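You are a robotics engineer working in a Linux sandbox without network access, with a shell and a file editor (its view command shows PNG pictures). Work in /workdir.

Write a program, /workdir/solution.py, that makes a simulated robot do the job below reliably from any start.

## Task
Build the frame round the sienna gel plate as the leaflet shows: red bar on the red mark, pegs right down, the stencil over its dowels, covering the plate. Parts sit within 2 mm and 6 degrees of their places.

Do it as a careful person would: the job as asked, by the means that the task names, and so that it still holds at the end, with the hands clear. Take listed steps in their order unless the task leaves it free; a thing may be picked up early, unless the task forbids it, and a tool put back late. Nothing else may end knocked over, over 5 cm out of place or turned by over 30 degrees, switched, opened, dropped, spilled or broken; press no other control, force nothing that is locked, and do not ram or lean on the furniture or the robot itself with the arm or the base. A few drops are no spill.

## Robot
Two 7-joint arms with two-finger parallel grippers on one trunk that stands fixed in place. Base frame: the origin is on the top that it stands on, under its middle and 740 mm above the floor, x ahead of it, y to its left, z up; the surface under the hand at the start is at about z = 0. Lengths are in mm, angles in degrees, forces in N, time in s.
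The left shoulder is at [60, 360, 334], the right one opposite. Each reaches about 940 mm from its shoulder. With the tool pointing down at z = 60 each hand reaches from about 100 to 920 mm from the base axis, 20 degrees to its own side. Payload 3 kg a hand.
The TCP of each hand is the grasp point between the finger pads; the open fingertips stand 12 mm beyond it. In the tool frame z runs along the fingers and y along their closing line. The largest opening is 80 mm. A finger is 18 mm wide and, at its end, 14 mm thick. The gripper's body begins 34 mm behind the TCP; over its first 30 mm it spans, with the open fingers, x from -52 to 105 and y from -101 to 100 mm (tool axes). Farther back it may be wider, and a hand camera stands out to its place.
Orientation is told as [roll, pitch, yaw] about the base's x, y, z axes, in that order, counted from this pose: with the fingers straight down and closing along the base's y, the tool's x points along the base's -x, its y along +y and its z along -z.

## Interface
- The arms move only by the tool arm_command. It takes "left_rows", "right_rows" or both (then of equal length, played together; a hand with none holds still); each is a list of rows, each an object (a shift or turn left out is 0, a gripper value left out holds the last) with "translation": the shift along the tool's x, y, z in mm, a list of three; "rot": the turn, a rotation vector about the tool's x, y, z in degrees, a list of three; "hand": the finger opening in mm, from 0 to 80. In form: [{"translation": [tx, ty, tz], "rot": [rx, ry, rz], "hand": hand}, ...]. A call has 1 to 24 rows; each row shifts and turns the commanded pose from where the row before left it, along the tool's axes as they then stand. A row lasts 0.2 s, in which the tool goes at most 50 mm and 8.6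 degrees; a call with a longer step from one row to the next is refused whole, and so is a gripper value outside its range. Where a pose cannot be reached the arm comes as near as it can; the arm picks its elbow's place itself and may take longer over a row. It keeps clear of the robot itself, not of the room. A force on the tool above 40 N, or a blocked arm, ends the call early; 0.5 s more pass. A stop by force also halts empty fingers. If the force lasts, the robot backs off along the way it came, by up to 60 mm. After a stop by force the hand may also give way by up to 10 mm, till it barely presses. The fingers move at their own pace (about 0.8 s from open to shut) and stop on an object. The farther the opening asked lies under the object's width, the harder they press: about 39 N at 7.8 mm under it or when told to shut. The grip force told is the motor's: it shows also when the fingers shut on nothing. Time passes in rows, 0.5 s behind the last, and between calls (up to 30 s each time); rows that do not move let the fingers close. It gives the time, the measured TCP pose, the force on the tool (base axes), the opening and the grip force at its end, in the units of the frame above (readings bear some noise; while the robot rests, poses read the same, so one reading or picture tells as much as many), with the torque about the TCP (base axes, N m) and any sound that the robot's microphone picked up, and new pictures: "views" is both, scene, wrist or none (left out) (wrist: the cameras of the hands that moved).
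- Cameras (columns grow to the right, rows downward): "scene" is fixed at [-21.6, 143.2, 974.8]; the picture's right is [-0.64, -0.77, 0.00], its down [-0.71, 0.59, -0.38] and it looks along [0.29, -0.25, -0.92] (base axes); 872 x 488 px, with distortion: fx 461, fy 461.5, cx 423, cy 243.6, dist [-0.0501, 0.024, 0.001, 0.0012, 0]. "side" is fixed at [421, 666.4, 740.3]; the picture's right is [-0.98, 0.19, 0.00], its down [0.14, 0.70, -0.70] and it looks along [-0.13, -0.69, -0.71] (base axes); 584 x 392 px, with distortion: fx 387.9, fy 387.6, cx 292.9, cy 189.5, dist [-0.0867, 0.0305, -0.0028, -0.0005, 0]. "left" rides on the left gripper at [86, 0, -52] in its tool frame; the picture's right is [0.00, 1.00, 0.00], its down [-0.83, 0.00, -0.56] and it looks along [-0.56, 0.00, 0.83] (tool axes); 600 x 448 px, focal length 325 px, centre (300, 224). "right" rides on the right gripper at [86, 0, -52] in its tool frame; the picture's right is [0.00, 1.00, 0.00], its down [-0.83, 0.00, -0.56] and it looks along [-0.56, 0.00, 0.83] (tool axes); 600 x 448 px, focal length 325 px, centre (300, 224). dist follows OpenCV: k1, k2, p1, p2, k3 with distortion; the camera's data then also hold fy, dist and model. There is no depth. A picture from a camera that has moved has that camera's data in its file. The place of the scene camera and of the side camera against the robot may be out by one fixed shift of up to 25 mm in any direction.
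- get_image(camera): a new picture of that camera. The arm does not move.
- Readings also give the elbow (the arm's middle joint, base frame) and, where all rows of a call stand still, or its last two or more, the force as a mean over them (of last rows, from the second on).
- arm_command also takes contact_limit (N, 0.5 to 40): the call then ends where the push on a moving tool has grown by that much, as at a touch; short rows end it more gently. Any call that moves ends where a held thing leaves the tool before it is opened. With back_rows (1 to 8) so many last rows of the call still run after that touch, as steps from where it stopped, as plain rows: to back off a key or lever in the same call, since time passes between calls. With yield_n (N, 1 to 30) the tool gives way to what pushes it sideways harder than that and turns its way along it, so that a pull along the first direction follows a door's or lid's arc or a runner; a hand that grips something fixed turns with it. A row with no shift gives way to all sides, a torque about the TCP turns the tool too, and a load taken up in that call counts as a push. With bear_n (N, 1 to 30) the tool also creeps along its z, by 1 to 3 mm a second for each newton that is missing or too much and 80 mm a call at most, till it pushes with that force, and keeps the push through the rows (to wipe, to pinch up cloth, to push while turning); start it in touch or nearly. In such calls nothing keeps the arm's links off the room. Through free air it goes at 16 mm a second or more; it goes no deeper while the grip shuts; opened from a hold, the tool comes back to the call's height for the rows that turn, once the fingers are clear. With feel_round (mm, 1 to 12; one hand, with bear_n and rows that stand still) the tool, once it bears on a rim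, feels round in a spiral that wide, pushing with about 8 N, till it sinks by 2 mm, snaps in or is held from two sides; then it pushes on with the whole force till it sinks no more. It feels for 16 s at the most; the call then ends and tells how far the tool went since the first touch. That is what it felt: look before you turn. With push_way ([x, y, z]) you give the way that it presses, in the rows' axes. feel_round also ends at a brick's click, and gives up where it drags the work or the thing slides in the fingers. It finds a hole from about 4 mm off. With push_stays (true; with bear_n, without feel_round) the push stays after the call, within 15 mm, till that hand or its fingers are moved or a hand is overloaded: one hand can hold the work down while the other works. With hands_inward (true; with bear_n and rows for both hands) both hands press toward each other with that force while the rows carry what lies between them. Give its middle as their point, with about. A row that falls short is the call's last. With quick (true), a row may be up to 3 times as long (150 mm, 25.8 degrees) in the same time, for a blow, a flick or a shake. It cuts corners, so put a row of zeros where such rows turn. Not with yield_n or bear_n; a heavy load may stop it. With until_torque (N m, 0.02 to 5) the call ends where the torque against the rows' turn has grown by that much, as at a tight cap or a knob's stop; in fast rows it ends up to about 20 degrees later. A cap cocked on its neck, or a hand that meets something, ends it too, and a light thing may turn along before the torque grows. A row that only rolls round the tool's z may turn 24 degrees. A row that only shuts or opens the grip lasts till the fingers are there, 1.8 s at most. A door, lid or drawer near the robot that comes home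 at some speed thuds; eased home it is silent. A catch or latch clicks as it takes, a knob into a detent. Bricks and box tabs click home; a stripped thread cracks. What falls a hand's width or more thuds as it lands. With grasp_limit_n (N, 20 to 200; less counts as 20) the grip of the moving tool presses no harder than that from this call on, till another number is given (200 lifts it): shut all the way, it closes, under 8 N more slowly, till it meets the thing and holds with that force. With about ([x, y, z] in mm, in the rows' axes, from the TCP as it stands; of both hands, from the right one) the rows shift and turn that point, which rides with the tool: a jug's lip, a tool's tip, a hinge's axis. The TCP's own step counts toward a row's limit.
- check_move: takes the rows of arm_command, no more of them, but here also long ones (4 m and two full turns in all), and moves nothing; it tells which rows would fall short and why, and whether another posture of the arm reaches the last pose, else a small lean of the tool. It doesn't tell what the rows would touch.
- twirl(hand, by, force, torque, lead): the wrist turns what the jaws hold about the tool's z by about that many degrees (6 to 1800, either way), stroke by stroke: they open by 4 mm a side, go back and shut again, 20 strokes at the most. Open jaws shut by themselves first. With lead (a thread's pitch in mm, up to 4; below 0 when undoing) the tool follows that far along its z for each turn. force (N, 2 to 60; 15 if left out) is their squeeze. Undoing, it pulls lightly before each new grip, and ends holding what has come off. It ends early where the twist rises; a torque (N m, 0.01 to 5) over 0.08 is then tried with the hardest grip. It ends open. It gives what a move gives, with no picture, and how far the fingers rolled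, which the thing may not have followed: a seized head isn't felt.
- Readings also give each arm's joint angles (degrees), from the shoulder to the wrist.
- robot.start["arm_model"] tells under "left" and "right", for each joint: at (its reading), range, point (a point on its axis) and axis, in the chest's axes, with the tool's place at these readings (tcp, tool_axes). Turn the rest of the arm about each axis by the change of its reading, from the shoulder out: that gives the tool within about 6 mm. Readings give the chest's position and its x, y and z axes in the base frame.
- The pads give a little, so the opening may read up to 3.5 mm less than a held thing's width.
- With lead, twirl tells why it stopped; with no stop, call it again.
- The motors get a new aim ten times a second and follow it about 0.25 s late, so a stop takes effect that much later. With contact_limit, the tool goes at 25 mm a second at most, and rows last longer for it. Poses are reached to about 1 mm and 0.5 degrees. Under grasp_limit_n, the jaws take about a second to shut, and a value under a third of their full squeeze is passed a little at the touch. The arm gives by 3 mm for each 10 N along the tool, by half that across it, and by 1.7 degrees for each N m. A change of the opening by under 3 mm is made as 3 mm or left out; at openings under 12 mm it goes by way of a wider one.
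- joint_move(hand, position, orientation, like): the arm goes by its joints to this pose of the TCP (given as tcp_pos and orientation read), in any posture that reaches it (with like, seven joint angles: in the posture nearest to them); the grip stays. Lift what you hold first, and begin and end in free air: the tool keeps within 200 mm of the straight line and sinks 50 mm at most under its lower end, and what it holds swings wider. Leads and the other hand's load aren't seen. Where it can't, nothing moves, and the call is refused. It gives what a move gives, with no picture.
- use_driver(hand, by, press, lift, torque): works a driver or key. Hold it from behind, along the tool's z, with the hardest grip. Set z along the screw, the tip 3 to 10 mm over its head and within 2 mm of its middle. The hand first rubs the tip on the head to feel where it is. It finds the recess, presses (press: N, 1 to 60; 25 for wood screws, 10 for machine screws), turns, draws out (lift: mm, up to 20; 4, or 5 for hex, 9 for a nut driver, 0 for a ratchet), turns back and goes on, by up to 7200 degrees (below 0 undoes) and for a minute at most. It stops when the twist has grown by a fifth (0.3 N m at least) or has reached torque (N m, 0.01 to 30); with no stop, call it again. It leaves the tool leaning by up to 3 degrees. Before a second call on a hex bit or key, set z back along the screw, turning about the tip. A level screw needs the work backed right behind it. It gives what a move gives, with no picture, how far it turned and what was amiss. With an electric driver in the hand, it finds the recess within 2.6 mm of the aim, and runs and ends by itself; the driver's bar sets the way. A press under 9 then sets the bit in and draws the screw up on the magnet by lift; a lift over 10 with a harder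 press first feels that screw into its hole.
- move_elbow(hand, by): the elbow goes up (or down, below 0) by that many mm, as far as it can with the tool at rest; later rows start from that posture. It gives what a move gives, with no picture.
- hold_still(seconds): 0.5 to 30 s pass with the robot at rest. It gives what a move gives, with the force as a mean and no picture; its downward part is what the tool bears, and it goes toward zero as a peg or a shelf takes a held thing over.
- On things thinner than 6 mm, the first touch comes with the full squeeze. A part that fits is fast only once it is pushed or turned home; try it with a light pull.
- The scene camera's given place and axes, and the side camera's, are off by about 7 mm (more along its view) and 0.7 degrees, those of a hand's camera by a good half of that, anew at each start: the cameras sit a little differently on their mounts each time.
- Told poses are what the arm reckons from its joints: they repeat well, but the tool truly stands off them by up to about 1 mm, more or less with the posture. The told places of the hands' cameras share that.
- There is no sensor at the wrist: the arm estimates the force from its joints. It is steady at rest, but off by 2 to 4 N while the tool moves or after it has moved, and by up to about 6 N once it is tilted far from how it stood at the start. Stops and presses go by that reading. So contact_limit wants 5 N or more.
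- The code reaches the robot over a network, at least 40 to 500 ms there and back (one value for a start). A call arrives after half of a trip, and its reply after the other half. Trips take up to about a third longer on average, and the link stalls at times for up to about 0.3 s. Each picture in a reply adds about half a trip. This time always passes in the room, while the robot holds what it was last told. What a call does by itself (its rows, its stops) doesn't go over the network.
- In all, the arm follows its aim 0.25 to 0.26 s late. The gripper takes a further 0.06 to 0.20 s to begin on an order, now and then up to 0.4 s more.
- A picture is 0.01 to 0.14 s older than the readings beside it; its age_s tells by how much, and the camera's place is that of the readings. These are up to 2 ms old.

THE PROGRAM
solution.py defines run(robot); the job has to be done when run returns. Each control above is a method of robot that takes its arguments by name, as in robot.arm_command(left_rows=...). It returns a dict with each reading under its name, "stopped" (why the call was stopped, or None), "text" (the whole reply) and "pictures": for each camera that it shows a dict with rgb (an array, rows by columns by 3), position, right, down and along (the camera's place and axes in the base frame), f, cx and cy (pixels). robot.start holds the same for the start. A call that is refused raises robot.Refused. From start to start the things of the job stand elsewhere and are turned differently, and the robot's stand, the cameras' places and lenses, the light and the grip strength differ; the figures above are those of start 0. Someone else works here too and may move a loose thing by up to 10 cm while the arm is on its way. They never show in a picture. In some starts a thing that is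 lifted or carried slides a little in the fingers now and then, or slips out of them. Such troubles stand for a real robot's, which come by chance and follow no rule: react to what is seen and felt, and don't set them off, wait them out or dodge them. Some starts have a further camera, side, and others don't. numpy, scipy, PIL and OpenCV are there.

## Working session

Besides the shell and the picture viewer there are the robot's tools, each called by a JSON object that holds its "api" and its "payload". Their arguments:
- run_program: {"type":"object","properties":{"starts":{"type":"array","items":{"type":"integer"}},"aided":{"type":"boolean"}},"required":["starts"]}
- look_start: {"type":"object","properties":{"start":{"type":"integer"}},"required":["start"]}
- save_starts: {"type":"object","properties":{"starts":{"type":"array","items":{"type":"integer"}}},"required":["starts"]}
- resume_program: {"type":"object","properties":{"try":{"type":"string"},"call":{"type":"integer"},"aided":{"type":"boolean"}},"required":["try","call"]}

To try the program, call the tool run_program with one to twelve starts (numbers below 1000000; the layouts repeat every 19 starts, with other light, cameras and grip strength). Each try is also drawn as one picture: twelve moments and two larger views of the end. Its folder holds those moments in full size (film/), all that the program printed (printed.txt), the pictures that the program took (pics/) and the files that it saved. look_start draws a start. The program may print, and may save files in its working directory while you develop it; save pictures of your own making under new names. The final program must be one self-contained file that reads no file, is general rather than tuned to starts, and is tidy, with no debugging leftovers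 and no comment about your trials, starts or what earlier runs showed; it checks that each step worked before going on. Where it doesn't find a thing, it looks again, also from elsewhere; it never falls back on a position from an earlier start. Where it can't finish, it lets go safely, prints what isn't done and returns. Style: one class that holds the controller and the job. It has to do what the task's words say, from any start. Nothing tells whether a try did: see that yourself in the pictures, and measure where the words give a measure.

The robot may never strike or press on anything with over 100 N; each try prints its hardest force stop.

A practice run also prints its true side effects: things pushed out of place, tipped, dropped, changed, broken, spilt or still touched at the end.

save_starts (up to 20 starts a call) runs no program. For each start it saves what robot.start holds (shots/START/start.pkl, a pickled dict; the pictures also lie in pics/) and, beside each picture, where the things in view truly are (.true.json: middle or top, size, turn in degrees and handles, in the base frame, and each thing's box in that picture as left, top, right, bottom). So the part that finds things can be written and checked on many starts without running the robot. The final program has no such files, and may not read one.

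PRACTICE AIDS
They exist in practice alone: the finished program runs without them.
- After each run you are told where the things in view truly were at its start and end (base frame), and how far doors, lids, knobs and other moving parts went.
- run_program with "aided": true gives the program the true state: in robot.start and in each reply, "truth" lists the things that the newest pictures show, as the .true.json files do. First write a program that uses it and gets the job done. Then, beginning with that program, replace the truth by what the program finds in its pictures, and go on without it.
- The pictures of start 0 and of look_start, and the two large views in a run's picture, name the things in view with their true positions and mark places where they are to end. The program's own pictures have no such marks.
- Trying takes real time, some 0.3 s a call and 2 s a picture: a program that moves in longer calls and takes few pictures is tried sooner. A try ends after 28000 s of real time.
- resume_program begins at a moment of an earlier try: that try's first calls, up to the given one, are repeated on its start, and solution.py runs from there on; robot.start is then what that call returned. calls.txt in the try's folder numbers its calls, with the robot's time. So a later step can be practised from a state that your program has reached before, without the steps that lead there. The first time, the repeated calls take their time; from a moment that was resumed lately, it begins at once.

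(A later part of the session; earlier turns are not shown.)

```bash
cd /workdir && cat src/c_fit.py src/d_find.py
```

```text
    # ------------------------------------------------------------------ fitting models to pictures

    def view(self, hand):
        """The hand's picture from the last reply, with the place of its calibrated camera."""
        picture = self.state['pictures'][hand]
        return SimpleNamespace(
            hand=hand, tool=self.tool(hand), camera=self.tool(hand) @ self.mounts[hand], opening=self.opening(hand),
            focal=picture['f'], centre=np.array([picture['cx'], picture['cy']]) - 0.5,
            image=cv2.GaussianBlur(picture['rgb'].astype(np.float32), (0, 0), 0.7))

    @staticmethod
    def project(view, points):
        """Pixels of the points, and the points in the camera's axes."""
        local = placed(inv(view.camera), points)
        return local[..., :2] / np.maximum(local[..., 2:], 1) * view.focal + view.centre, local

    @staticmethod
    def sample(image, pixels):
        pixels = pixels.astype(np.float32)
        return cv2.remap(image, pixels[..., 0], pixels[..., 1], cv2.INTER_LINEAR, borderMode=cv2.BORDER_REPLICATE)

    @staticmethod
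    def hidden(points, eye, model, pose):
        """Which of the points the model at this pose hides from the eye."""
        start = placed(inv(pose), points)
        ray = placed(inv(pose), eye) - start + 1e-7
        cuts = (model.boxes + [0.03, -0.03] - start[:, None, :, None]) / ray[:, None, :, None]
        enter, leave = cuts.min(3).max(2), cuts.max(3).min(2)
        result = ((enter < leave) & (leave > 0) & (enter < 1)).any(1)
        for radius, z0, z1 in model.rods:
            square = (ray[:, :2] ** 2).sum(1)
            middle = -(start[:, :2] * ray[:, :2]).sum(1) / square
            miss = ((start[:, :2] + middle[:, None] * ray[:, :2]) ** 2).sum(1)
            half = np.sqrt(np.maximum((radius - 0.05) ** 2 - miss, 0) / square)
            cuts = ([z0 + 0.03, z1 - 0.03] - start[:, 2:]) / ray[:, 2:]
            enter, leave = np.maximum(middle - half, cuts.min(1)), np.minimum(middle + half, cuts.max(1))
            result |= (enter < leave) & (leave > 0) & (enter < 1)
        return result

    def visible(self, view, points, covers):
        """Which of the points lie in the picture, hidden by none of the (model, pose) covers."""
        pixels, local = self.project(view, points)
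        seen = (local[:, 2] > 20) & (pixels > 3).all(1) & (pixels < np.array(view.image.shape[1::-1]) - 4).all(1)
        for model, pose in covers:
            seen[seen] = ~self.hidden(points[seen], view.camera[:3, 3], model, pose)
        return seen

    def find_edges(self, model, pose, view, covers, reach):
        """Looks for the picture's edge within reach pixels of each visible edge point of the model.

        Gives for each point the offset to that edge, its contrast, how the offset changes with the
        pose, and whether the point lies on an edge that runs along the model's length."""
        points, tangents = [model.points], [model.tangents]
        eye = placed(inv(pose), view.camera[:3, 3])
        for radius, z0, z1 in model.rods:
            if norm(eye[:2]) > radius:
                for side in (1, -1):
                    angle = np.radians(heading(eye)) + side * np.arccos(radius / norm(eye[:2]))
                    heights = np.arange(z0 + 1, z1 - 0.5, 1.5)
                    points.append([(radius * np.cos(angle), radius * np.sin(angle), z) for z in heights])
                    tangents.append(np.tile(UP, (len(heights), 1)))
        points, tangents = placed(pose, np.vstack(points)), np.vstack(tangents)
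        seen = self.visible(view, points, [(model, pose), *covers])
        points, tangents = points[seen], tangents[seen]
        if not seen.any():
            return np.empty((0, 9))
        pixels, local = self.project(view, points)
        along = unit(self.project(view, points + 0.1 * tangents @ pose[:3, :3].T)[0] - pixels)
        across = along[:, ::-1] * [1, -1]
        offsets = np.arange(-reach - 1.5, reach + 1.6, 0.5)
        line = pixels[:, None] + offsets[:, None] * across[:, None]
        profile = np.mean([self.sample(view.image, line + step * along[:, None]) for step in (-1.2, 0, 1.2)], 0)
        contrast = norm(profile[:, 4:] - profile[:, :-4], axis=2)
        before, here, after, offsets = contrast[:, :-2], contrast[:, 1:-1], contrast[:, 2:], offsets[3:-3]
        merit = ((here >= before) & (here > after)) * np.minimum(here, 40) * np.exp(-(offsets / reach) ** 2)
        best = np.arange(len(points)), merit.argmax(1)
        bend = np.minimum(before[best] - 2 * here[best] + after[best], -1e-6)
        offset = offsets[best[1]] + np.clip((before[best] - after[best]) / bend / 4, -0.5, 0.5)
        slope = np.c_[across, -(across * local[:, :2]).sum(1) / local[:, 2]] * view.focal / local[:, 2:]
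        slope = slope @ view.camera[:3, :3].T
        lengthwise = np.abs(tangents[:, 2 if model.rods else 0]) > 0.999
        return np.c_[offset, here[best] * (merit[best] > 0), slope,
                     np.radians(np.cross(points - pose[:3, 3], slope)), lengthwise]

    def fit(self, model, guess, views, doubt, covers=(), reach=8, fingers=True):
        """Moves the model from the guess onto the edges in the views.

        doubt is how far the guess may be out: in mm along, and degrees about, the model's axes.
        Gives the pose and its quality, the share of the model's edges that were found."""
        axes = np.kron(np.eye(2), guess[:3, :3])
        trust = axes @ np.diag(np.array(doubt, float) ** -2) @ axes.T
        covers = [[*covers, self.fingers(view)] if fingers else covers for view in views]
        pose = guess
        for reach in [reach, *(r for r in (10, 7, 5, 3, 2, 1.5) if r < reach), 1.5]:
            edges = np.vstack([self.find_edges(model, pose, *seen, reach) for seen in zip(views, covers)])
            if len(edges) < 20:
                return guess, 0.0
            offset, contrast, slope, step = edges[:, 0], edges[:, 1], edges[:, 2:8], np.zeros(6)
            for width in reach * np.array([0.6, 0.6, 0.3, 0.3, 0.3]):
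                weight = np.clip(contrast / 20 - 0.15, 0, 1) / (1 + ((offset - slope @ step) / width) ** 2) ** 2
                weighted = slope.T * weight * min(1, 3 / reach) ** 2
                step = np.linalg.solve(weighted @ slope + trust, weighted @ offset + trust @ np.hstack(gap(pose, guess)))
            pose = nudged(pose, step[:3], step[3:])
        found = np.clip(contrast / 6 - 0.5, 0, 1) * np.exp(-((offset - slope @ step) / 0.9) ** 2)
        groups = [found[edges[:, 8] == kind] for kind in (0, 1)]
        return pose, float(np.average([group.sum() / (len(group) + 2) for group in groups],
                                      weights=[min(len(group), 25) for group in groups]))

    def best_fit(self, model, guesses, *details, **options):
        return max((self.fit(model, guess, *details, **options) for guess in guesses),
                   key=lambda fit: fit[1], default=(None, 0.0))

    def calibrate_on_fingers(self, view, twist=0.001):
        """Corrects the camera's place on the hand so that the fingers stand where they are seen."""
        edges = finger_shape(view.opening)[1]
        shifts = np.array(list(product(np.arange(-12, 12.1, 0.8), repeat=3)))
        shifts += placed(inv(view.tool), view.camera[:3, 3]) - CAMERA_PLACE
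        light = np.log(view.image.mean(2) + 8)
        outer, inner = (self.sample(light, self.project(view, placed(view.tool, points + shifts[:, None]))[0])
                        for points in (edges.points + np.sign(edges.points) * [0, step, 0] for step in (0.6, -0.6)))
        shift = shifts[np.clip(outer - inner, -0.4, 0.4).mean(1).argmax()]
        tool, quality = self.fit(edges, view.tool @ frame(*shift), [view], (2, 2, 2, twist, 0.001, twist),
                                 reach=3, fingers=False)
        if quality > 0.5:
            view.camera = view.tool @ inv(tool) @ view.camera
            self.mounts[view.hand] = inv(view.tool) @ view.camera
        return quality

    # ------------------------------------------------------------------ finding things

    def likeness(self, view, model):
        """For each pixel, from 0 to 1, how well it has the model's colour."""
        red, green, blue = np.log(view.image + 4).transpose(2, 0, 1)
        around = np.log(cv2.medianBlur(view.image[..., 2].astype(np.uint8), 61) + 4.0)
        if model.colour[2, 1] < 0:
            around = np.maximum(around, np.median(blue))
        cast = self.casts[view.hand]
        tint = np.dstack([red - green - cast[0], blue - green - cast[1], blue - around])
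        excess = (tint - np.clip(tint, *model.colour.T)) / [0.05, 0.06, 0.12]
        return np.exp(-(excess ** 2).sum(2)).astype(np.float32)

    def patches(self, view, likeness, length, width, height):
        """Level patches of this size, at this height, that stand out in the likeness: (match, pose)."""
        layers = np.dstack([likeness, np.log(view.image + 8)])
        cell, eye, along = (2.0 if length > 50 else 1.0), view.camera[:3, 3], view.camera[:3, 2]
        middle = eye + along * (height - eye[2]) / along[2]
        count = int(2.2 * norm(middle - eye) / cell)
        lens = np.array([[view.focal, 0, view.centre[0]], [0, view.focal, view.centre[1]], [0, 0, 1]])
        inner, rim, outer = (tuple(int((size + margin) / cell) // 2 * 2 + 1 for size in (length, width))
                             for margin in (0, 4, 24))
        found = []
        for yaw in np.arange(0, 180, 400 / length) if length > width else [0]:
            plane = frame(*middle, yaw=yaw) @ frame(-count * cell / 2, -count * cell / 2)
            mapping = lens @ (inv(view.camera) @ plane)[:3, [0, 1, 3]] @ np.diag([cell, cell, 1])
            flat = cv2.warpPerspective(layers, mapping, (count, count), flags=cv2.WARP_INVERSE_MAP | cv2.INTER_LINEAR,
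                                       borderMode=cv2.BORDER_REPLICATE)
            inside, near, far = (cv2.boxFilter(flat[..., 0], -1, box, normalize=False) for box in (inner, rim, outer))
            match = inside / (np.prod(inner) + far - near)
            across_x, across_y = (cv2.transform(np.abs(cv2.Sobel(flat, -1, *way)), np.array([[0, 1, 1, 1]]))
                                  for way in ((1, 0), (0, 1)))
            edge = cv2.blur((across_y - across_x) / (across_y + across_x + 0.6), (inner[0], 1))
            score = match * (1 + np.roll(edge, inner[1] // 2, 0) + np.roll(edge, -(inner[1] // 2), 0))
            for row, column in np.argwhere((score == cv2.dilate(score, np.ones((9, 9)))) & (match > 0.3)):
                found.append((score[row, column], match[row, column], plane, column * cell, row * cell))
        best = []
        for _, match, plane, *place in sorted(found, key=lambda peak: -peak[0])[:200]:
            pose = plane @ frame(*place)
            if len(best) < 7 and all(norm(pose[:2, 3] - other[:2, 3]) > max(10, length / 5) for _, other in best):
                best.append((float(match), pose))
        return best

    @staticmethod
    def fingers(view):
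        return finger_shape(view.opening)[0], view.tool

    @staticmethod
    def relief(things, margin=0):
        """A map of the heights of these (model, pose) things, each widened by margin mm."""
        heights = np.zeros((1800 // CELL, 900 // CELL), np.float32)
        solids = [placed(pose, corners) for model, pose in things for corners in model.solids]
        for corners in sorted(solids, key=lambda corners: corners[:, 2].max()):
            outline = cv2.convexHull(np.round((corners[:, :2] + [0, 900]) / CELL).astype(np.int32))
            cv2.fillConvexPoly(heights, outline, float(corners[:, 2].max()))
        return cv2.dilate(heights, np.ones((2 * margin // CELL + 1,) * 2))

    @staticmethod
    def height_at(heights, points):
        cells = np.round((points[..., :2] + [0, 900]) / CELL).astype(int)
        return heights[np.clip(cells[..., 1], 0, len(heights) - 1), np.clip(cells[..., 0], 0, heights.shape[1] - 1)]

    def fixed_things(self):
        """The board, the base and what has been built on it, as (model, pose)."""
        built = [(KINDS[slot.kind], self.base @ slot.pose) for slot in self.slots if slot.done]
        return [(BOARD, self.base), (FITTINGS, self.base), (BASE, self.base), *built]

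    def rests(self, view, patch, height, floors):
        """The patch slid along its line of sight to each level where a thing of this height can stand."""
        eye, found = view.camera[:3, 3], []
        ray = (patch[:3, 3] - eye) / (patch[2, 3] - eye[2])
        for floor in np.unique(np.round(floors)):
            spot = eye + ray * (floor + height - eye[2])
            under = spot + np.array(list(product((-3, 3), (-3, 3), (0,))))
            if any((np.abs(self.height_at(heights, under) - floor) < 1).any() for heights in floors):
                found.append(nudged(patch, spot - height * UP - patch[:3, 3]))
        return found

    def find(self, view, name):
        """What in the view may be a part of this kind, the surest first."""
        model, fixed = KINDS[name], self.fixed_things()
        floors = [self.relief(fixed[:1]), self.relief([fixed[0], *fixed[2:]])]
        solid = cv2.erode(floors[1], np.ones((3, 3)))
        if name in self.last_seen:
            others = fixed + [(KINDS[part.kind], part.pose) for part in self.parts if part.kind != name]
            floors += [self.relief(others, margin) for margin in ((0,) if model.rods else (10, 50))]
        likeness, found = self.likeness(view, model), []
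        for corners in [placed(pose, corners) for other, pose in fixed if other is model for corners in model.solids]:
            cv2.fillConvexPoly(likeness, cv2.convexHull(self.project(view, corners)[0].astype(np.int32)), 0)
        if name == 'dowel':
            rim, local = self.project(view, placed(self.base, TRAY_RIM))
            if local[:, 2].min() > 50:
                cv2.polylines(likeness, [rim.astype(np.int32)], True, 0, int(7 * view.focal / local[:, 2].mean()))
        for size, stances in model.stances:
            for match, patch in self.patches(view, likeness, *size[:2], size[2] + 12):
                for guess in [rest @ stance for rest in self.rests(view, patch, size[2], floors) for stance in stances]:
                    pose, quality = self.fit_loose(model, guess, view)
                    points = placed(pose, model.points)
                    shown = self.visible(view, points, [self.fingers(view)]).mean()
                    sunk = (points[:, 2] < self.height_at(solid, points) - 5).mean()
                    merit = quality * match * shown * (sunk < 0.08) * (1 if pose[2, 2] > 0.9 else 0.8)
                    found.append(SimpleNamespace(kind=name, pose=pose, merit=merit))
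        return sorted(found, key=lambda part: -part.merit)

    def fit_loose(self, model, guess, view, reach=4):
        """Fits a part that rests as guessed. A long one may lean on something, if that fits clearly better."""
        covers, upright = self.fixed_things(), np.abs(guess[2, :3]) > 0.9
        resting = np.r_[np.where(upright, 0.3, 3), np.where(upright, 3, 0.2)]
        if model.rods:
            return self.fit(model, guess, [view], resting, covers, reach)
        guesses = [guess @ frame(y=y) for y in (-3, 3)]
        level, leaning = (self.best_fit(model, guesses, [view], doubt, covers, reach + 1)
                          for doubt in (resting, (4, 3, 3, 3 if model is KINDS['stencil'] else 0.2, 3, 3)))
        return leaning if leaning[1] > level[1] + 0.1 else level

    def look_down(self, hand, x, y, height=340):
        """Takes a picture straight down from this place."""
        self.use(hand)
        self.travel(hand, tool_pose((x, y, height), 0, CAMERA_LEAN) @ frame(*-CAMERA_PLACE), opening=80, look=True)
        return self.view(hand)

    def assembly(self):
        """One model of the base with the bars that are in place."""
        pieces = [(BASE, frame()), *((KINDS[slot.kind], slot.pose) for slot in self.slots[:4] if slot.done)]
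        solids = [placed(pose, corners) for model, pose in pieces for corners in model.solids]
        return SimpleNamespace(points=np.vstack([placed(pose, model.points) for model, pose in pieces]),
                               tangents=np.vstack([model.tangents @ pose[:3, :3].T for model, pose in pieces]),
                               boxes=np.array([np.c_[corners.min(0), corners.max(0)] for corners in solids]), rods=())

    def track_base(self, view, covers=()):
        """Follows the base, which shifts a little with its board under the work."""
        pose, quality = self.fit(self.assembly(), self.base, [view], (3, 3, 1.5, 0.2, 0.2, 0.6),
                                 [*self.fixed_things()[7:], *covers])
        self.base_lost = quality < 0.4
        if self.base_lost:
            raise RuntimeError('the base is not seen where it was')
        self.base = frame(*pose[:3, 3], yaw=heading(pose[:3, 0]))

    def find_base(self):
        """Finds the base by its red mark, or by the red bar once that covers the mark."""
        length, width, _ = (KINDS['red bar'] if self.slots[2].done else BASE).stances[0][0]
        for hand, x, y in (('right', 330, -40), ('right', 330, -300), ('left', 330, 240), ('left', 380, 0)):
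            view = self.look_down(hand, x, y)
            self.calibrate_on_fingers(view)
            patches = self.patches(view, self.likeness(view, BASE), length, width, 24 + 16 * self.slots[2].done)
            guesses = [frame(*patch[:2, 3], 12, yaw=heading(patch[:3, 0])) @ stance
                       for _, patch in patches for stance in BASE.stances[0][1]]
            pose, quality = self.best_fit(self.assembly(), guesses, [view], (5, 5, 3, 0.5, 0.5, 2), reach=10)
            if quality > 0.5:
                self.base, self.base_lost = frame(*pose[:3, 3], yaw=heading(pose[:3, 0])), False
                return
        raise RuntimeError('the base is not found')

    def calibrate(self, hand):
        """Sets the camera's place by the fingers, and its lean and colour cast by the level wooden base."""
        for height in (290, 260, 320):
            view = self.look_down(hand, self.base[0, 3] + 10, self.base[1, 3], height)
            self.calibrate_on_fingers(view)
            pose, quality = self.fit(self.assembly(), self.base, [view], (5, 5, 5, 1, 1, 1))
            view.camera = nudged(view.camera, turn=np.degrees(np.cross(pose[:3, 2], UP)))
            if quality > 0.5 and self.calibrate_on_fingers(view, 0.5) > 0.5:
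                self.track_base(view)
                wood = placed(self.base, list(product((-92, -84, 90), range(-70, 71, 10), (0,))))
                red, green, blue = np.log(np.median(self.sample(view.image, self.project(view, wood[None])[0])[0], 0) + 4)
                self.casts[hand] = red - green, blue - green
                return view
        raise RuntimeError(f'the {hand} camera cannot be calibrated')

    def loose(self, name):
        return [part for part in self.parts if part.kind == name]

    def forget(self, part):
        self.parts = [other for other in self.parts if other is not part]

    def lost(self, name, pose, how):
        """The failure that a part is gone from this pose, where the search for it will begin."""
        self.last_seen[name] = pose[:3, 3]
        return RuntimeError(f'the {name} {how}')

    def missing(self, name):
        return sum(slot.kind == name and not slot.done for slot in self.slots) - len(self.loose(name))

    def note_parts(self, view, names, doubtful):
        """Adds what the view shows of these kinds to the list of loose parts, and keeps the surest.

        With doubtful, a weaker likeness is enough."""
        for name in names:
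            model = KINDS[name]
            seats = [(slot.done, self.base @ slot.pose) for slot in self.slots if slot.kind == name]
            if all(done for done, _ in seats):
                continue
            taken = [seat for done, seat in seats if done]
            found = [part for part in self.find(view, name) if part.merit > 0.15]
            least = (0.25 if model.rods else 0.36) * (0.7 if doubtful else 1)
            for part, wrong in product(found, self.mistaken):
                part.merit *= 0.75 if wrong.kind == name and self.clash(model, part.pose, wrong.pose) else 1
            kept = []
            for part in sorted(found + self.loose(name), key=lambda part: -part.merit):
                others = taken + [other.pose for other in kept]
                if part.merit > least and not any(self.clash(model, part.pose, o) for o in others):
                    kept.append(part)
                    part.rivals = [rival.pose for rival in found if norm(rival.pose[:3, 3] - part.pose[:3, 3]) < 30]
            self.parts = [part for part in self.parts if part.kind != name] + kept[:sum(not done for done, _ in seats)]

    @staticmethod
    def clash(model, pose, other):
        """Whether two parts of one kind would be in each other's place."""
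        offset = np.abs(placed(inv(other), pose[:3, 3]))
        return norm(pose[:2, 3] - other[:2, 3]) < 22 if model.rods else offset[0] < 150 and norm(offset[1:]) < 17

    def survey(self, names, near=None, doubtful=False):
        """Looks down from one place after another till no part of these kinds is missing."""
        places = self.base[:3, 3] + [
            (25, -280, 315), (25, 280, 315), (10, 0, 315), (-85, 220, 255), (-85, -230, 255),
            (60, 400, 315), (60, -400, 315), (-80, 0, 255), (80, 170, 235), (80, -170, 235)]
        if near is not None:
            first = np.clip(near + 300 * UP, places.min(0), [*places.max(0)[:2], 280])
            places = [first, *sorted(places, key=lambda place: norm(place - first))]
        for x, y, height in places:
            if not any(self.missing(name) for name in names):
                break
            hand = 'left' if y > self.base[1, 3] / 2 else 'right'
            if self.reaches(hand, [tool_pose((x, y, height), 0, CAMERA_LEAN) @ frame(*-CAMERA_PLACE)]):
                self.note_parts(self.look_down(hand, x, y, height), names, doubtful)
```

```bash
cd /workdir && cat src/e_plan.py; cat dev/trace.py dev/drops.py dev/final.py dev/build.py dev/sum.sh dev/show.py dev/replay.py
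```

```text
    # ------------------------------------------------------------------ choosing hand and grip

    def obstacles(self, but=None):
        """All that the hands must keep off, as (model, pose)."""
        things = [(KINDS[part.kind], part.pose) for part in self.parts if part is not but]
        return things if self.base is None else [*things, *self.fixed_things(), (SURROUNDINGS, self.base)]

    def clearance(self, heights, pose, points):
        points = placed(pose, points)
        return (points[:, 2] - self.height_at(heights, points)).min()

    def strain(self, hand, pose):
        """How awkward the pose is for that arm: near 0 is easy, and 10 or more is out of reach."""
        reach = norm(self.arm_span(hand, pose))
        yaw, middle = self.wrist_yaw(hand, pose)
        return (np.interp(reach, (305, 320, 345, 420, 680, 770, 800, 815), (10, 3, 1, 0, 0, 1, 3, 10))
                + np.interp(abs(yaw - middle), (0, 100, 145, 160), (0, 0.3, 1.5, 10)))

    @staticmethod
    def grip_at(pose, height, yaw=0, pitch=0, slide=0):
        """The tool with the lowest corner of its fingertips this high above the pose's origin."""
        lean = np.radians(pitch)
        return pose @ frame(slide) @ tool_pose((0, 0, height + TIP * np.cos(lean) + 9 * abs(np.sin(lean))), yaw, pitch)

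    def grips(self, part, for_hand_over=False):
        """The ways to take the part, as (cost, tool pose, width between the fingers)."""
        model, pose = KINDS[part.kind], part.pose
        if model.rods and abs(pose[2, 2]) > 0.8:
            upright = frame(*pose[:3, 3])
            return [(abs(pitch) / 14, self.grip_at(upright, model.tips, yaw, pitch), model.width)
                    for yaw in range(0, 360, 15) for pitch in (0, 15, -15, 22, -22, 30, -30, 40)]
        if model.rods:
            level = frame(*pose[:3, 3], yaw=heading(pose[:3, 2]))
            if for_hand_over:
                return [(-pitch / 14, self.grip_at(level, -4.5, 0, pitch, -11), model.width) for pitch in (0, -12)]
            pitches = (0, 12, -12, 22, -22, 32)
            sideways = [(abs(pitch) / 14 + abs(skew) / 12 + abs(slide) / 8,
                         self.grip_at(level, -4.5, yaw + skew, pitch, slide), model.width)
                        for yaw, skew, pitch, slide in product((0, 180), (0, 15, -15), pitches, (0, 7, -7, 15, -15))]
            endways = [(2 + abs(pitch) / 14 + abs(slide) / 4 + (tips + 4.5) / 2,
                        self.grip_at(level @ frame(yaw=90), tips, yaw, pitch, slide), 36)
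                       for yaw, pitch, slide, tips in product((0, 180), pitches, (0, 4, -4, 7, -7), (-4.5, -1))]
            return sideways + endways
        rolled = pose @ frame(roll=-90 * np.round(heading(pose[2, [2, 1]]) / 90))
        return [(abs(pitch) / 9 + abs(slide) / 20 + lift / 2,
                 self.grip_at(rolled, model.tips + lift, yaw, pitch, slide), model.width)
                for yaw, pitch, slide, lift in product((0, 180), (0, 12, -12, 20), (0, 15, -15, 30, -30, 53, -53), (0, 2, 3.5))]

    def plan(self, part, grips, goals):
        """Chooses hand, grip and opening to bring the part to one of its goals, or gives None.

        goals holds the poses of the part that will do, for each hand."""
        heights, options = self.relief(self.obstacles(but=part) + ROBOT_ROOM, 2), []
        for cost, grip, width in grips:
            spare = next((spare for spare in (18, 10, 6) if self.clearance(heights, grip, hand_points(width + spare)) > 0.3), 0)
            for hand in HANDS if spare else ():
                effort = cost + self.strain(hand, grip) + (18 - spare) / 6
                effort += sum(self.alike(plan, hand, grip) for plan in self.tried)
                if effort < 10:
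                    options.append((effort, hand, grip, width, spare))
        plans = []
        for effort, hand, grip, width, spare in sorted(options, key=lambda option: option[0])[:150]:
            puts = [goal @ inv(part.pose) @ grip for goal in goals[hand]]
            costs = [self.strain(hand, put) + abs(self.wrist_yaw(hand, put)[0] - self.wrist_yaw(hand, grip)[0]) / 250
                     + 10 * (self.clearance(heights, put, hand_points(width)[72:]) < 2) for put in puts]
            plans += [SimpleNamespace(cost=effort + costs[index], hand=hand, grip=grip, width=width, spare=spare,
                                      put=puts[index], goal=index) for index in np.argsort(costs)[:2]]
        for _ in range(40):
            best = min(plans, key=lambda plan: plan.cost, default=None)
            if best is None or best.cost >= 10:
                break
            if self.reaches(best.hand, [best.grip, best.put]):
                self.tried.append(best)
                return best
            for plan in plans:
                plan.cost += 10 if plan is best else 0.4 * self.alike(best, plan.hand, plan.grip)
        return None

    def easiest(self, goals):
        """The hand, and the one of these poses, that its shut fingers reach most easily."""
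        heights = self.relief(self.obstacles(), 2)
        for hand, goal in sorted(product(HANDS, goals), key=lambda option: self.strain(*option)):
            if self.clearance(heights, raised(goal, 1.5), hand_points(0)) > 0 and self.reaches(hand, [goal]):
                return hand, goal
        raise RuntimeError('no hand reaches the place')

    @staticmethod
    def alike(plan, hand, grip):
        """Whether the plan takes its part with this hand and much the same grip."""
        return plan.hand == hand and norm(plan.grip[:3, 3] - grip[:3, 3]) < 12 and norm(gap(plan.grip, grip)[1]) < 32

    def free_spots(self, part):
        """Poses for the part, resting as it does now, on clear stretches of the board: a few for each heading."""
        points = KINDS[part.kind].points
        heights, level, spots = self.relief(self.obstacles(but=part), 24), self.base[2, 3] - 12, []
        resting = nudged(part.pose, -part.pose[:3, 3])
        resting = nudged(resting, turn=np.degrees(np.cross(resting[:3, np.abs(resting[2, :3]).argmax()], UP))
                         * np.sign(resting[2, np.abs(resting[2, :3]).argmax()]))
        for yaw in range(0, 360, 45):
            poses = [self.base @ frame(x, y, -12 - placed(resting, points)[:, 2].min(), yaw=yaw) @ resting
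                     for x, y in product(range(114, -41, -22), range(-330, 331, 22))]
            poses = [pose for pose in poses if np.abs(self.height_at(heights, placed(pose, points[::6])) - level).max() < 1]
            spots += sorted(poses, key=lambda pose: norm(pose[:2, 3] - [400, 0]) + norm(gap(pose, part.pose)[0]) / 2)[:9:2]
        return spots

    def handy(self, spot, seat):
        """Whether one grip from above serves to take a part from the spot to its seat."""
        return any(sum(self.strain(hand, self.grip_at(pose, 0, yaw)) for pose in (spot, seat)) < 2
                   for hand in HANDS for yaw in (0, 180))

import functools, sys, copy
OUT = open('trace.txt', 'w'); CASES = []
def say(*a): OUT.write(" ".join(map(str, a)) + "\n"); OUT.flush()
def P(T): return '(%.1f %.1f %.1f|z %.2f %.2f %.2f|x%.0f)' % (*T[:3, 3], *T[:3, 2], heading(T[:3, 0]))
def V(v): return '[%s]' % ' '.join('%.1f' % x for x in v)
def tilt(T): return np.degrees(np.arccos(min(1, abs(T[2, 2]))))
def name_of(m): return next((k for k, v in KINDS.items() if v is m), 'base' if len(m.points) > 500 else 'fingers')
def wrap(name, after):
    f = getattr(FrameBuilder, name)
    @functools.wraps(f)
    def g(self, *a, **k):
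        if name in ('fit_load', 'measure', 'grasp', 'take', 'survey', 'plan'):
            CASES.append((name, len(self.robot.log) - 1, copy.deepcopy({k: v for k, v in vars(self).items() if k not in ('robot', 'state')}), copy.deepcopy([x for x in a[:2] if not hasattr(x, 'image') and not isinstance(x, list)])))
        r = f(self, *a, **k); caller = sys._getframe(1).f_code.co_name
        t = after(self, r, caller, *a, **k)
        if t: say('%4d %4.0fs %s: %s' % (len(self.robot.log) - 1, self.state['time_s'], name, t))
        return r
    setattr(FrameBuilder, name, g)
def truths(self, kind, pose, limit=1.6):
    c = [t for t in self.state.get('truth', []) if kind.split()[0] in t['name'] and 'tilt' in t]
    mid = placed(pose, (0, 47, 0) if kind == 'stencil' else (0, 0, 0))
    t = min(c, key=lambda t: norm(np.array(t['centre']) - mid), default=None)
    if not t: return ''
    tt = min(t['tilt'], 180 - t['tilt']); e = mid - t['centre']
    return ' ERR%s t%.0f/%s%s' % (V(e), tilt(pose), tt, ' !!' if np.abs(e).max() > limit or abs(tt - tilt(pose)) > 2.6 else '')
def on_fit(self, r, caller, model, guess, *a, **k):
    d = np.hstack(gap(guess, r[0]))
    if caller in ('stand_up', 'calibrate', 'grasp') or caller in ('track_base', 'seat') and (r[1] < .6 or norm(d[:3]) > 2):
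        return '%s %s q%.2f %s%s' % (caller, name_of(model), r[1], V(d), ' !!' if r[1] < .45 else '')
wrap('fit', on_fit)
wrap('fit_load', lambda s, r, c, v: '%s held %s w%.1f%s' % (s.load.kind, P(s.load.pose), v.opening, truths(s, s.load.kind, r[1])))
FITS = []
wrap('fit_loose', lambda s, r, c, m, g, *a: c in ('look_again', '<listcomp>') and FITS.append((r[1], 'q%.2f %s%s' % (r[1], P(r[0]), truths(s, name_of(m), r[0], 2)))))
def flush(s, *a, **k):
    t = FITS and 'hover %s' % max(FITS)[1]; FITS.clear(); return t
wrap('look_again', lambda s, r, c, h, part, spread: '%s %s q%.2f%s' % (part.kind, P(part.pose), (max(FITS)[0], FITS.clear())[0], truths(s, part.kind, part.pose, 2.2)))
wrap('take', lambda *a, **k: None)
wrap('note_parts', lambda s, r, c, v, *a: ' '.join('%s%.2f(%.0f,%.0f,%.0f)' % (p.kind[:4], p.merit, *p.pose[:3, 3]) for p in s.parts))
wrap('reaches', lambda s, r, c, h, g: not r and '%s NO %s %s' % (h, ' '.join(P(x) for x in g), s.robot.log[-1][2]['text'][:140].replace('\n', ' ')))
wrap('plan', lambda s, r, c, p, *a: '%s %s -> ' % (p.kind, P(p.pose)) + ('%s cost %.1f open %d grip %s put %s%s' % (r.hand, r.cost, r.width + r.spare, P(r.grip), P(r.put), ' !!' * int(r.cost > 4)) if r else 'none !!'))
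wrap('grasp', lambda s, r, c, h, *a: '%s w%.1f f%.0f held %s' % (h, s.opening(h), s.state[h + '_grip_force'], P(s.load.pose)))
wrap('push_down', lambda s, r, c, h, g, *a: 'short %.1f off %s%s' % (r, V(gap(g, s.tool(h))[0]), ' !!' * int(r > 1.2)))
wrap('measure', lambda s, r, c, h, slot: r and '%s err mean %s max %.1f base %s%s%s' % (slot.kind, V(r[1].mean(0)), np.abs(r[1]).max(), V(s.base[:3, 3]), truths(s, slot.kind, r[0]), ' !!' * int(np.abs(r[1]).max() > 1.6)))
wrap('way_round', lambda s, r, c, h, g: r and ' '.join(V(x) for x in r))
wrap('recover', lambda s, r, c: flush(s) or 'done')
_print = print
def print(*a): _print(*(str(x)[:100] if 'Traceback' not in str(x) else x for x in a)); say('##', *a)
def dev_main(robot):
    try: FrameBuilder(robot).build()
    finally:
        L = [r for n, k, r in robot.log if 'right_elbow' in r]; y = min(r['right_elbow'][1] for r in L); j = max(r[h + '_joint angles'][3] for r in L for h in HANDS)
        say('elbow y %.0f j4 %.0f joint_moves %d%s' % (y, j, sum(n == 'joint_move' for n, k, r in robot.log), ' !!' * int(y < -470 or j > 168)))
        pickle.dump(CASES, open('cases.pkl', 'wb'))

# dev only: lets each kind's parts go once somewhere on the way, to practise the recovery
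_travel = FrameBuilder.travel; DROPPED = {}
def dropping(self, hand, goal, opening=None, look=False):
    n = sum(s.done for s in self.slots)
    if self.load and self.load.hand == hand and sys._getframe(1).f_code.co_name == 'aim' and n not in DROPPED and n in DROP_AT:
        DROPPED[n] = 1; rng = np.random.default_rng(int(abs(self.robot.start['left_tcp_pos'][0]) * 10) + n + SEED); move = self.move
        def part_way(hand, goals, step=45, turn=8, **k):
            rows = self.rows(self.tool(hand), goals, step, turn); del self.move
            self.play(hand, rows[:max(1, int(len(rows) * rng.uniform(.25, 1.05)))])
            self.set_fingers(hand, 45); self.rise(hand, 25); self.set_fingers(hand, 0)
            say('## DROP', self.load.kind, V(self.tool(hand)[:3, 3]), [(t['centre'], t['tilt']) for t in self.state.get('truth', []) if self.load.kind.split()[0] in t['name'] and 'tilt' in t and norm(np.subtract(t['centre'], self.tool(hand)[:3, 3])[:2]) < 90])
            raise RuntimeError('dropped on purpose')
        self.move = part_way
    return _travel(self, hand, goal, opening, look)
FrameBuilder.travel = dropping
DROP_AT = range(11); SEED = 0


def run(robot):
    FrameBuilder(robot).build()
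import sys,glob
mode=sys.argv[1]
s=''.join(open(f).read() for f in sorted(glob.glob('/workdir/src/*.py')))
open('/workdir/dev/core.py','w').write(s)
if mode=='dev': s+=''.join(open(f).read() for f in ['/workdir/dev/rec.py']+sys.argv[2:])
else: s+=open('/workdir/dev/final.py').read()
compile(s,'solution.py','exec')
open('/workdir/solution.py','w').write(s); print(len(s.split('\n')),'lines')
#!/bin/bash
# anomalies of a run:  dev/sum.sh 026
for d in /workdir/runs/$1_*; do echo "== $(basename $d)"; grep '!!\|^##' $d/trace.txt | grep -v "cpu\|frame is built" | cut -c1-${2:-170}; done
import sys; sys.path.insert(0,'/workdir/dev')
from replay import *
run,h,a,b=sys.argv[1:5]
log=load(run)
for i in range(int(a),min(int(b),len(log))):
    n,k,r=log[i]
    if 'right_tcp_pos' not in r or not (k.get(h+'_rows') or k.get('hand')==h): continue
    print(i,n[:5],len(k.get(h+'_rows',[])),np.round(r[h+'_tcp_pos']).astype(int),np.round(r[h+'_orientation']).astype(int),[round(x) for x in r[h+'_joint angles']],[round(x) for x in r[h+'_elbow']],np.round(r[h+'_force']).astype(int),(r['stopped'] or '')[:0])
"""Replays a logged run through the current code up to a call, to get the builder's state."""
import sys,pickle; sys.path.insert(0,'/workdir/dev')
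from core import *
from draw import overlay
np.set_printoptions(precision=2, suppress=True, linewidth=150)
class Stop(Exception): pass
class Fake:
    class Refused(Exception): pass
    def __init__(s,log,upto): s.log=log; s.start=log[0][2]; s.i=0; s.upto=upto
    def __getattr__(s,name):
        def call(**kw):
            if s.i>=s.upto: raise Stop()
            s.i+=1; assert s.log[s.i][0]==name,(s.i,name,s.log[s.i][0]); return s.log[s.i][2]
        return call
def load(run): return pickle.load(open(f'/workdir/runs/{run}/log.pkl','rb'))
def calibrated(log):
    f=Fake(log,10**6); b=FrameBuilder(f); b.find_base()
    for h in HANDS: b.calibrate(b.other(h))
    return b
def view_at(b,log,i):
    b.state=log[i][2]; return b.view(next(h for h in HANDS if h in b.state['pictures']))
def cases(run):
    import pickle
    return pickle.load(open(f'/workdir/runs/{run}/cases.pkl','rb'))
def builder(run,i,log=None,cs=None):
    """builder in the state of the last recorded case at or before call i"""
    log=log or load(run); cs=cs or cases(run); b=FrameBuilder(Fake(log,0))
    c=[c for c in cs if c[1]<=i]; vars(b).update(__import__('copy').deepcopy((c or cs)[-1 if c else 0][2])); b.state=log[i][2]; return b
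def crop(b,v,T,items,half=60,scale=3,gamma=.7):
    c=b.project(v,T[:3,3])[0].astype(int); c=np.clip([600-c[0],448-c[1]],half,[600-half,448-half])
    return overlay(b,v,items,scale,(c[0]-half,c[1]-half,c[0]+half,c[1]+half),gamma)
def grid(ims,cols):
    ims=ims+[ims[0]*0]*(-len(ims)%cols); cv2.imwrite('/tmp/m.png',np.vstack([np.hstack(ims[k:k+cols]) for k in range(0,len(ims),cols)]))
def true_pose(t):
    if 'dowel' in t['name'] and 45<t['tilt']<135: return frame(*t['centre'],pitch=90,yaw=t['yaw']+90)
    return frame(*t['centre'])
```

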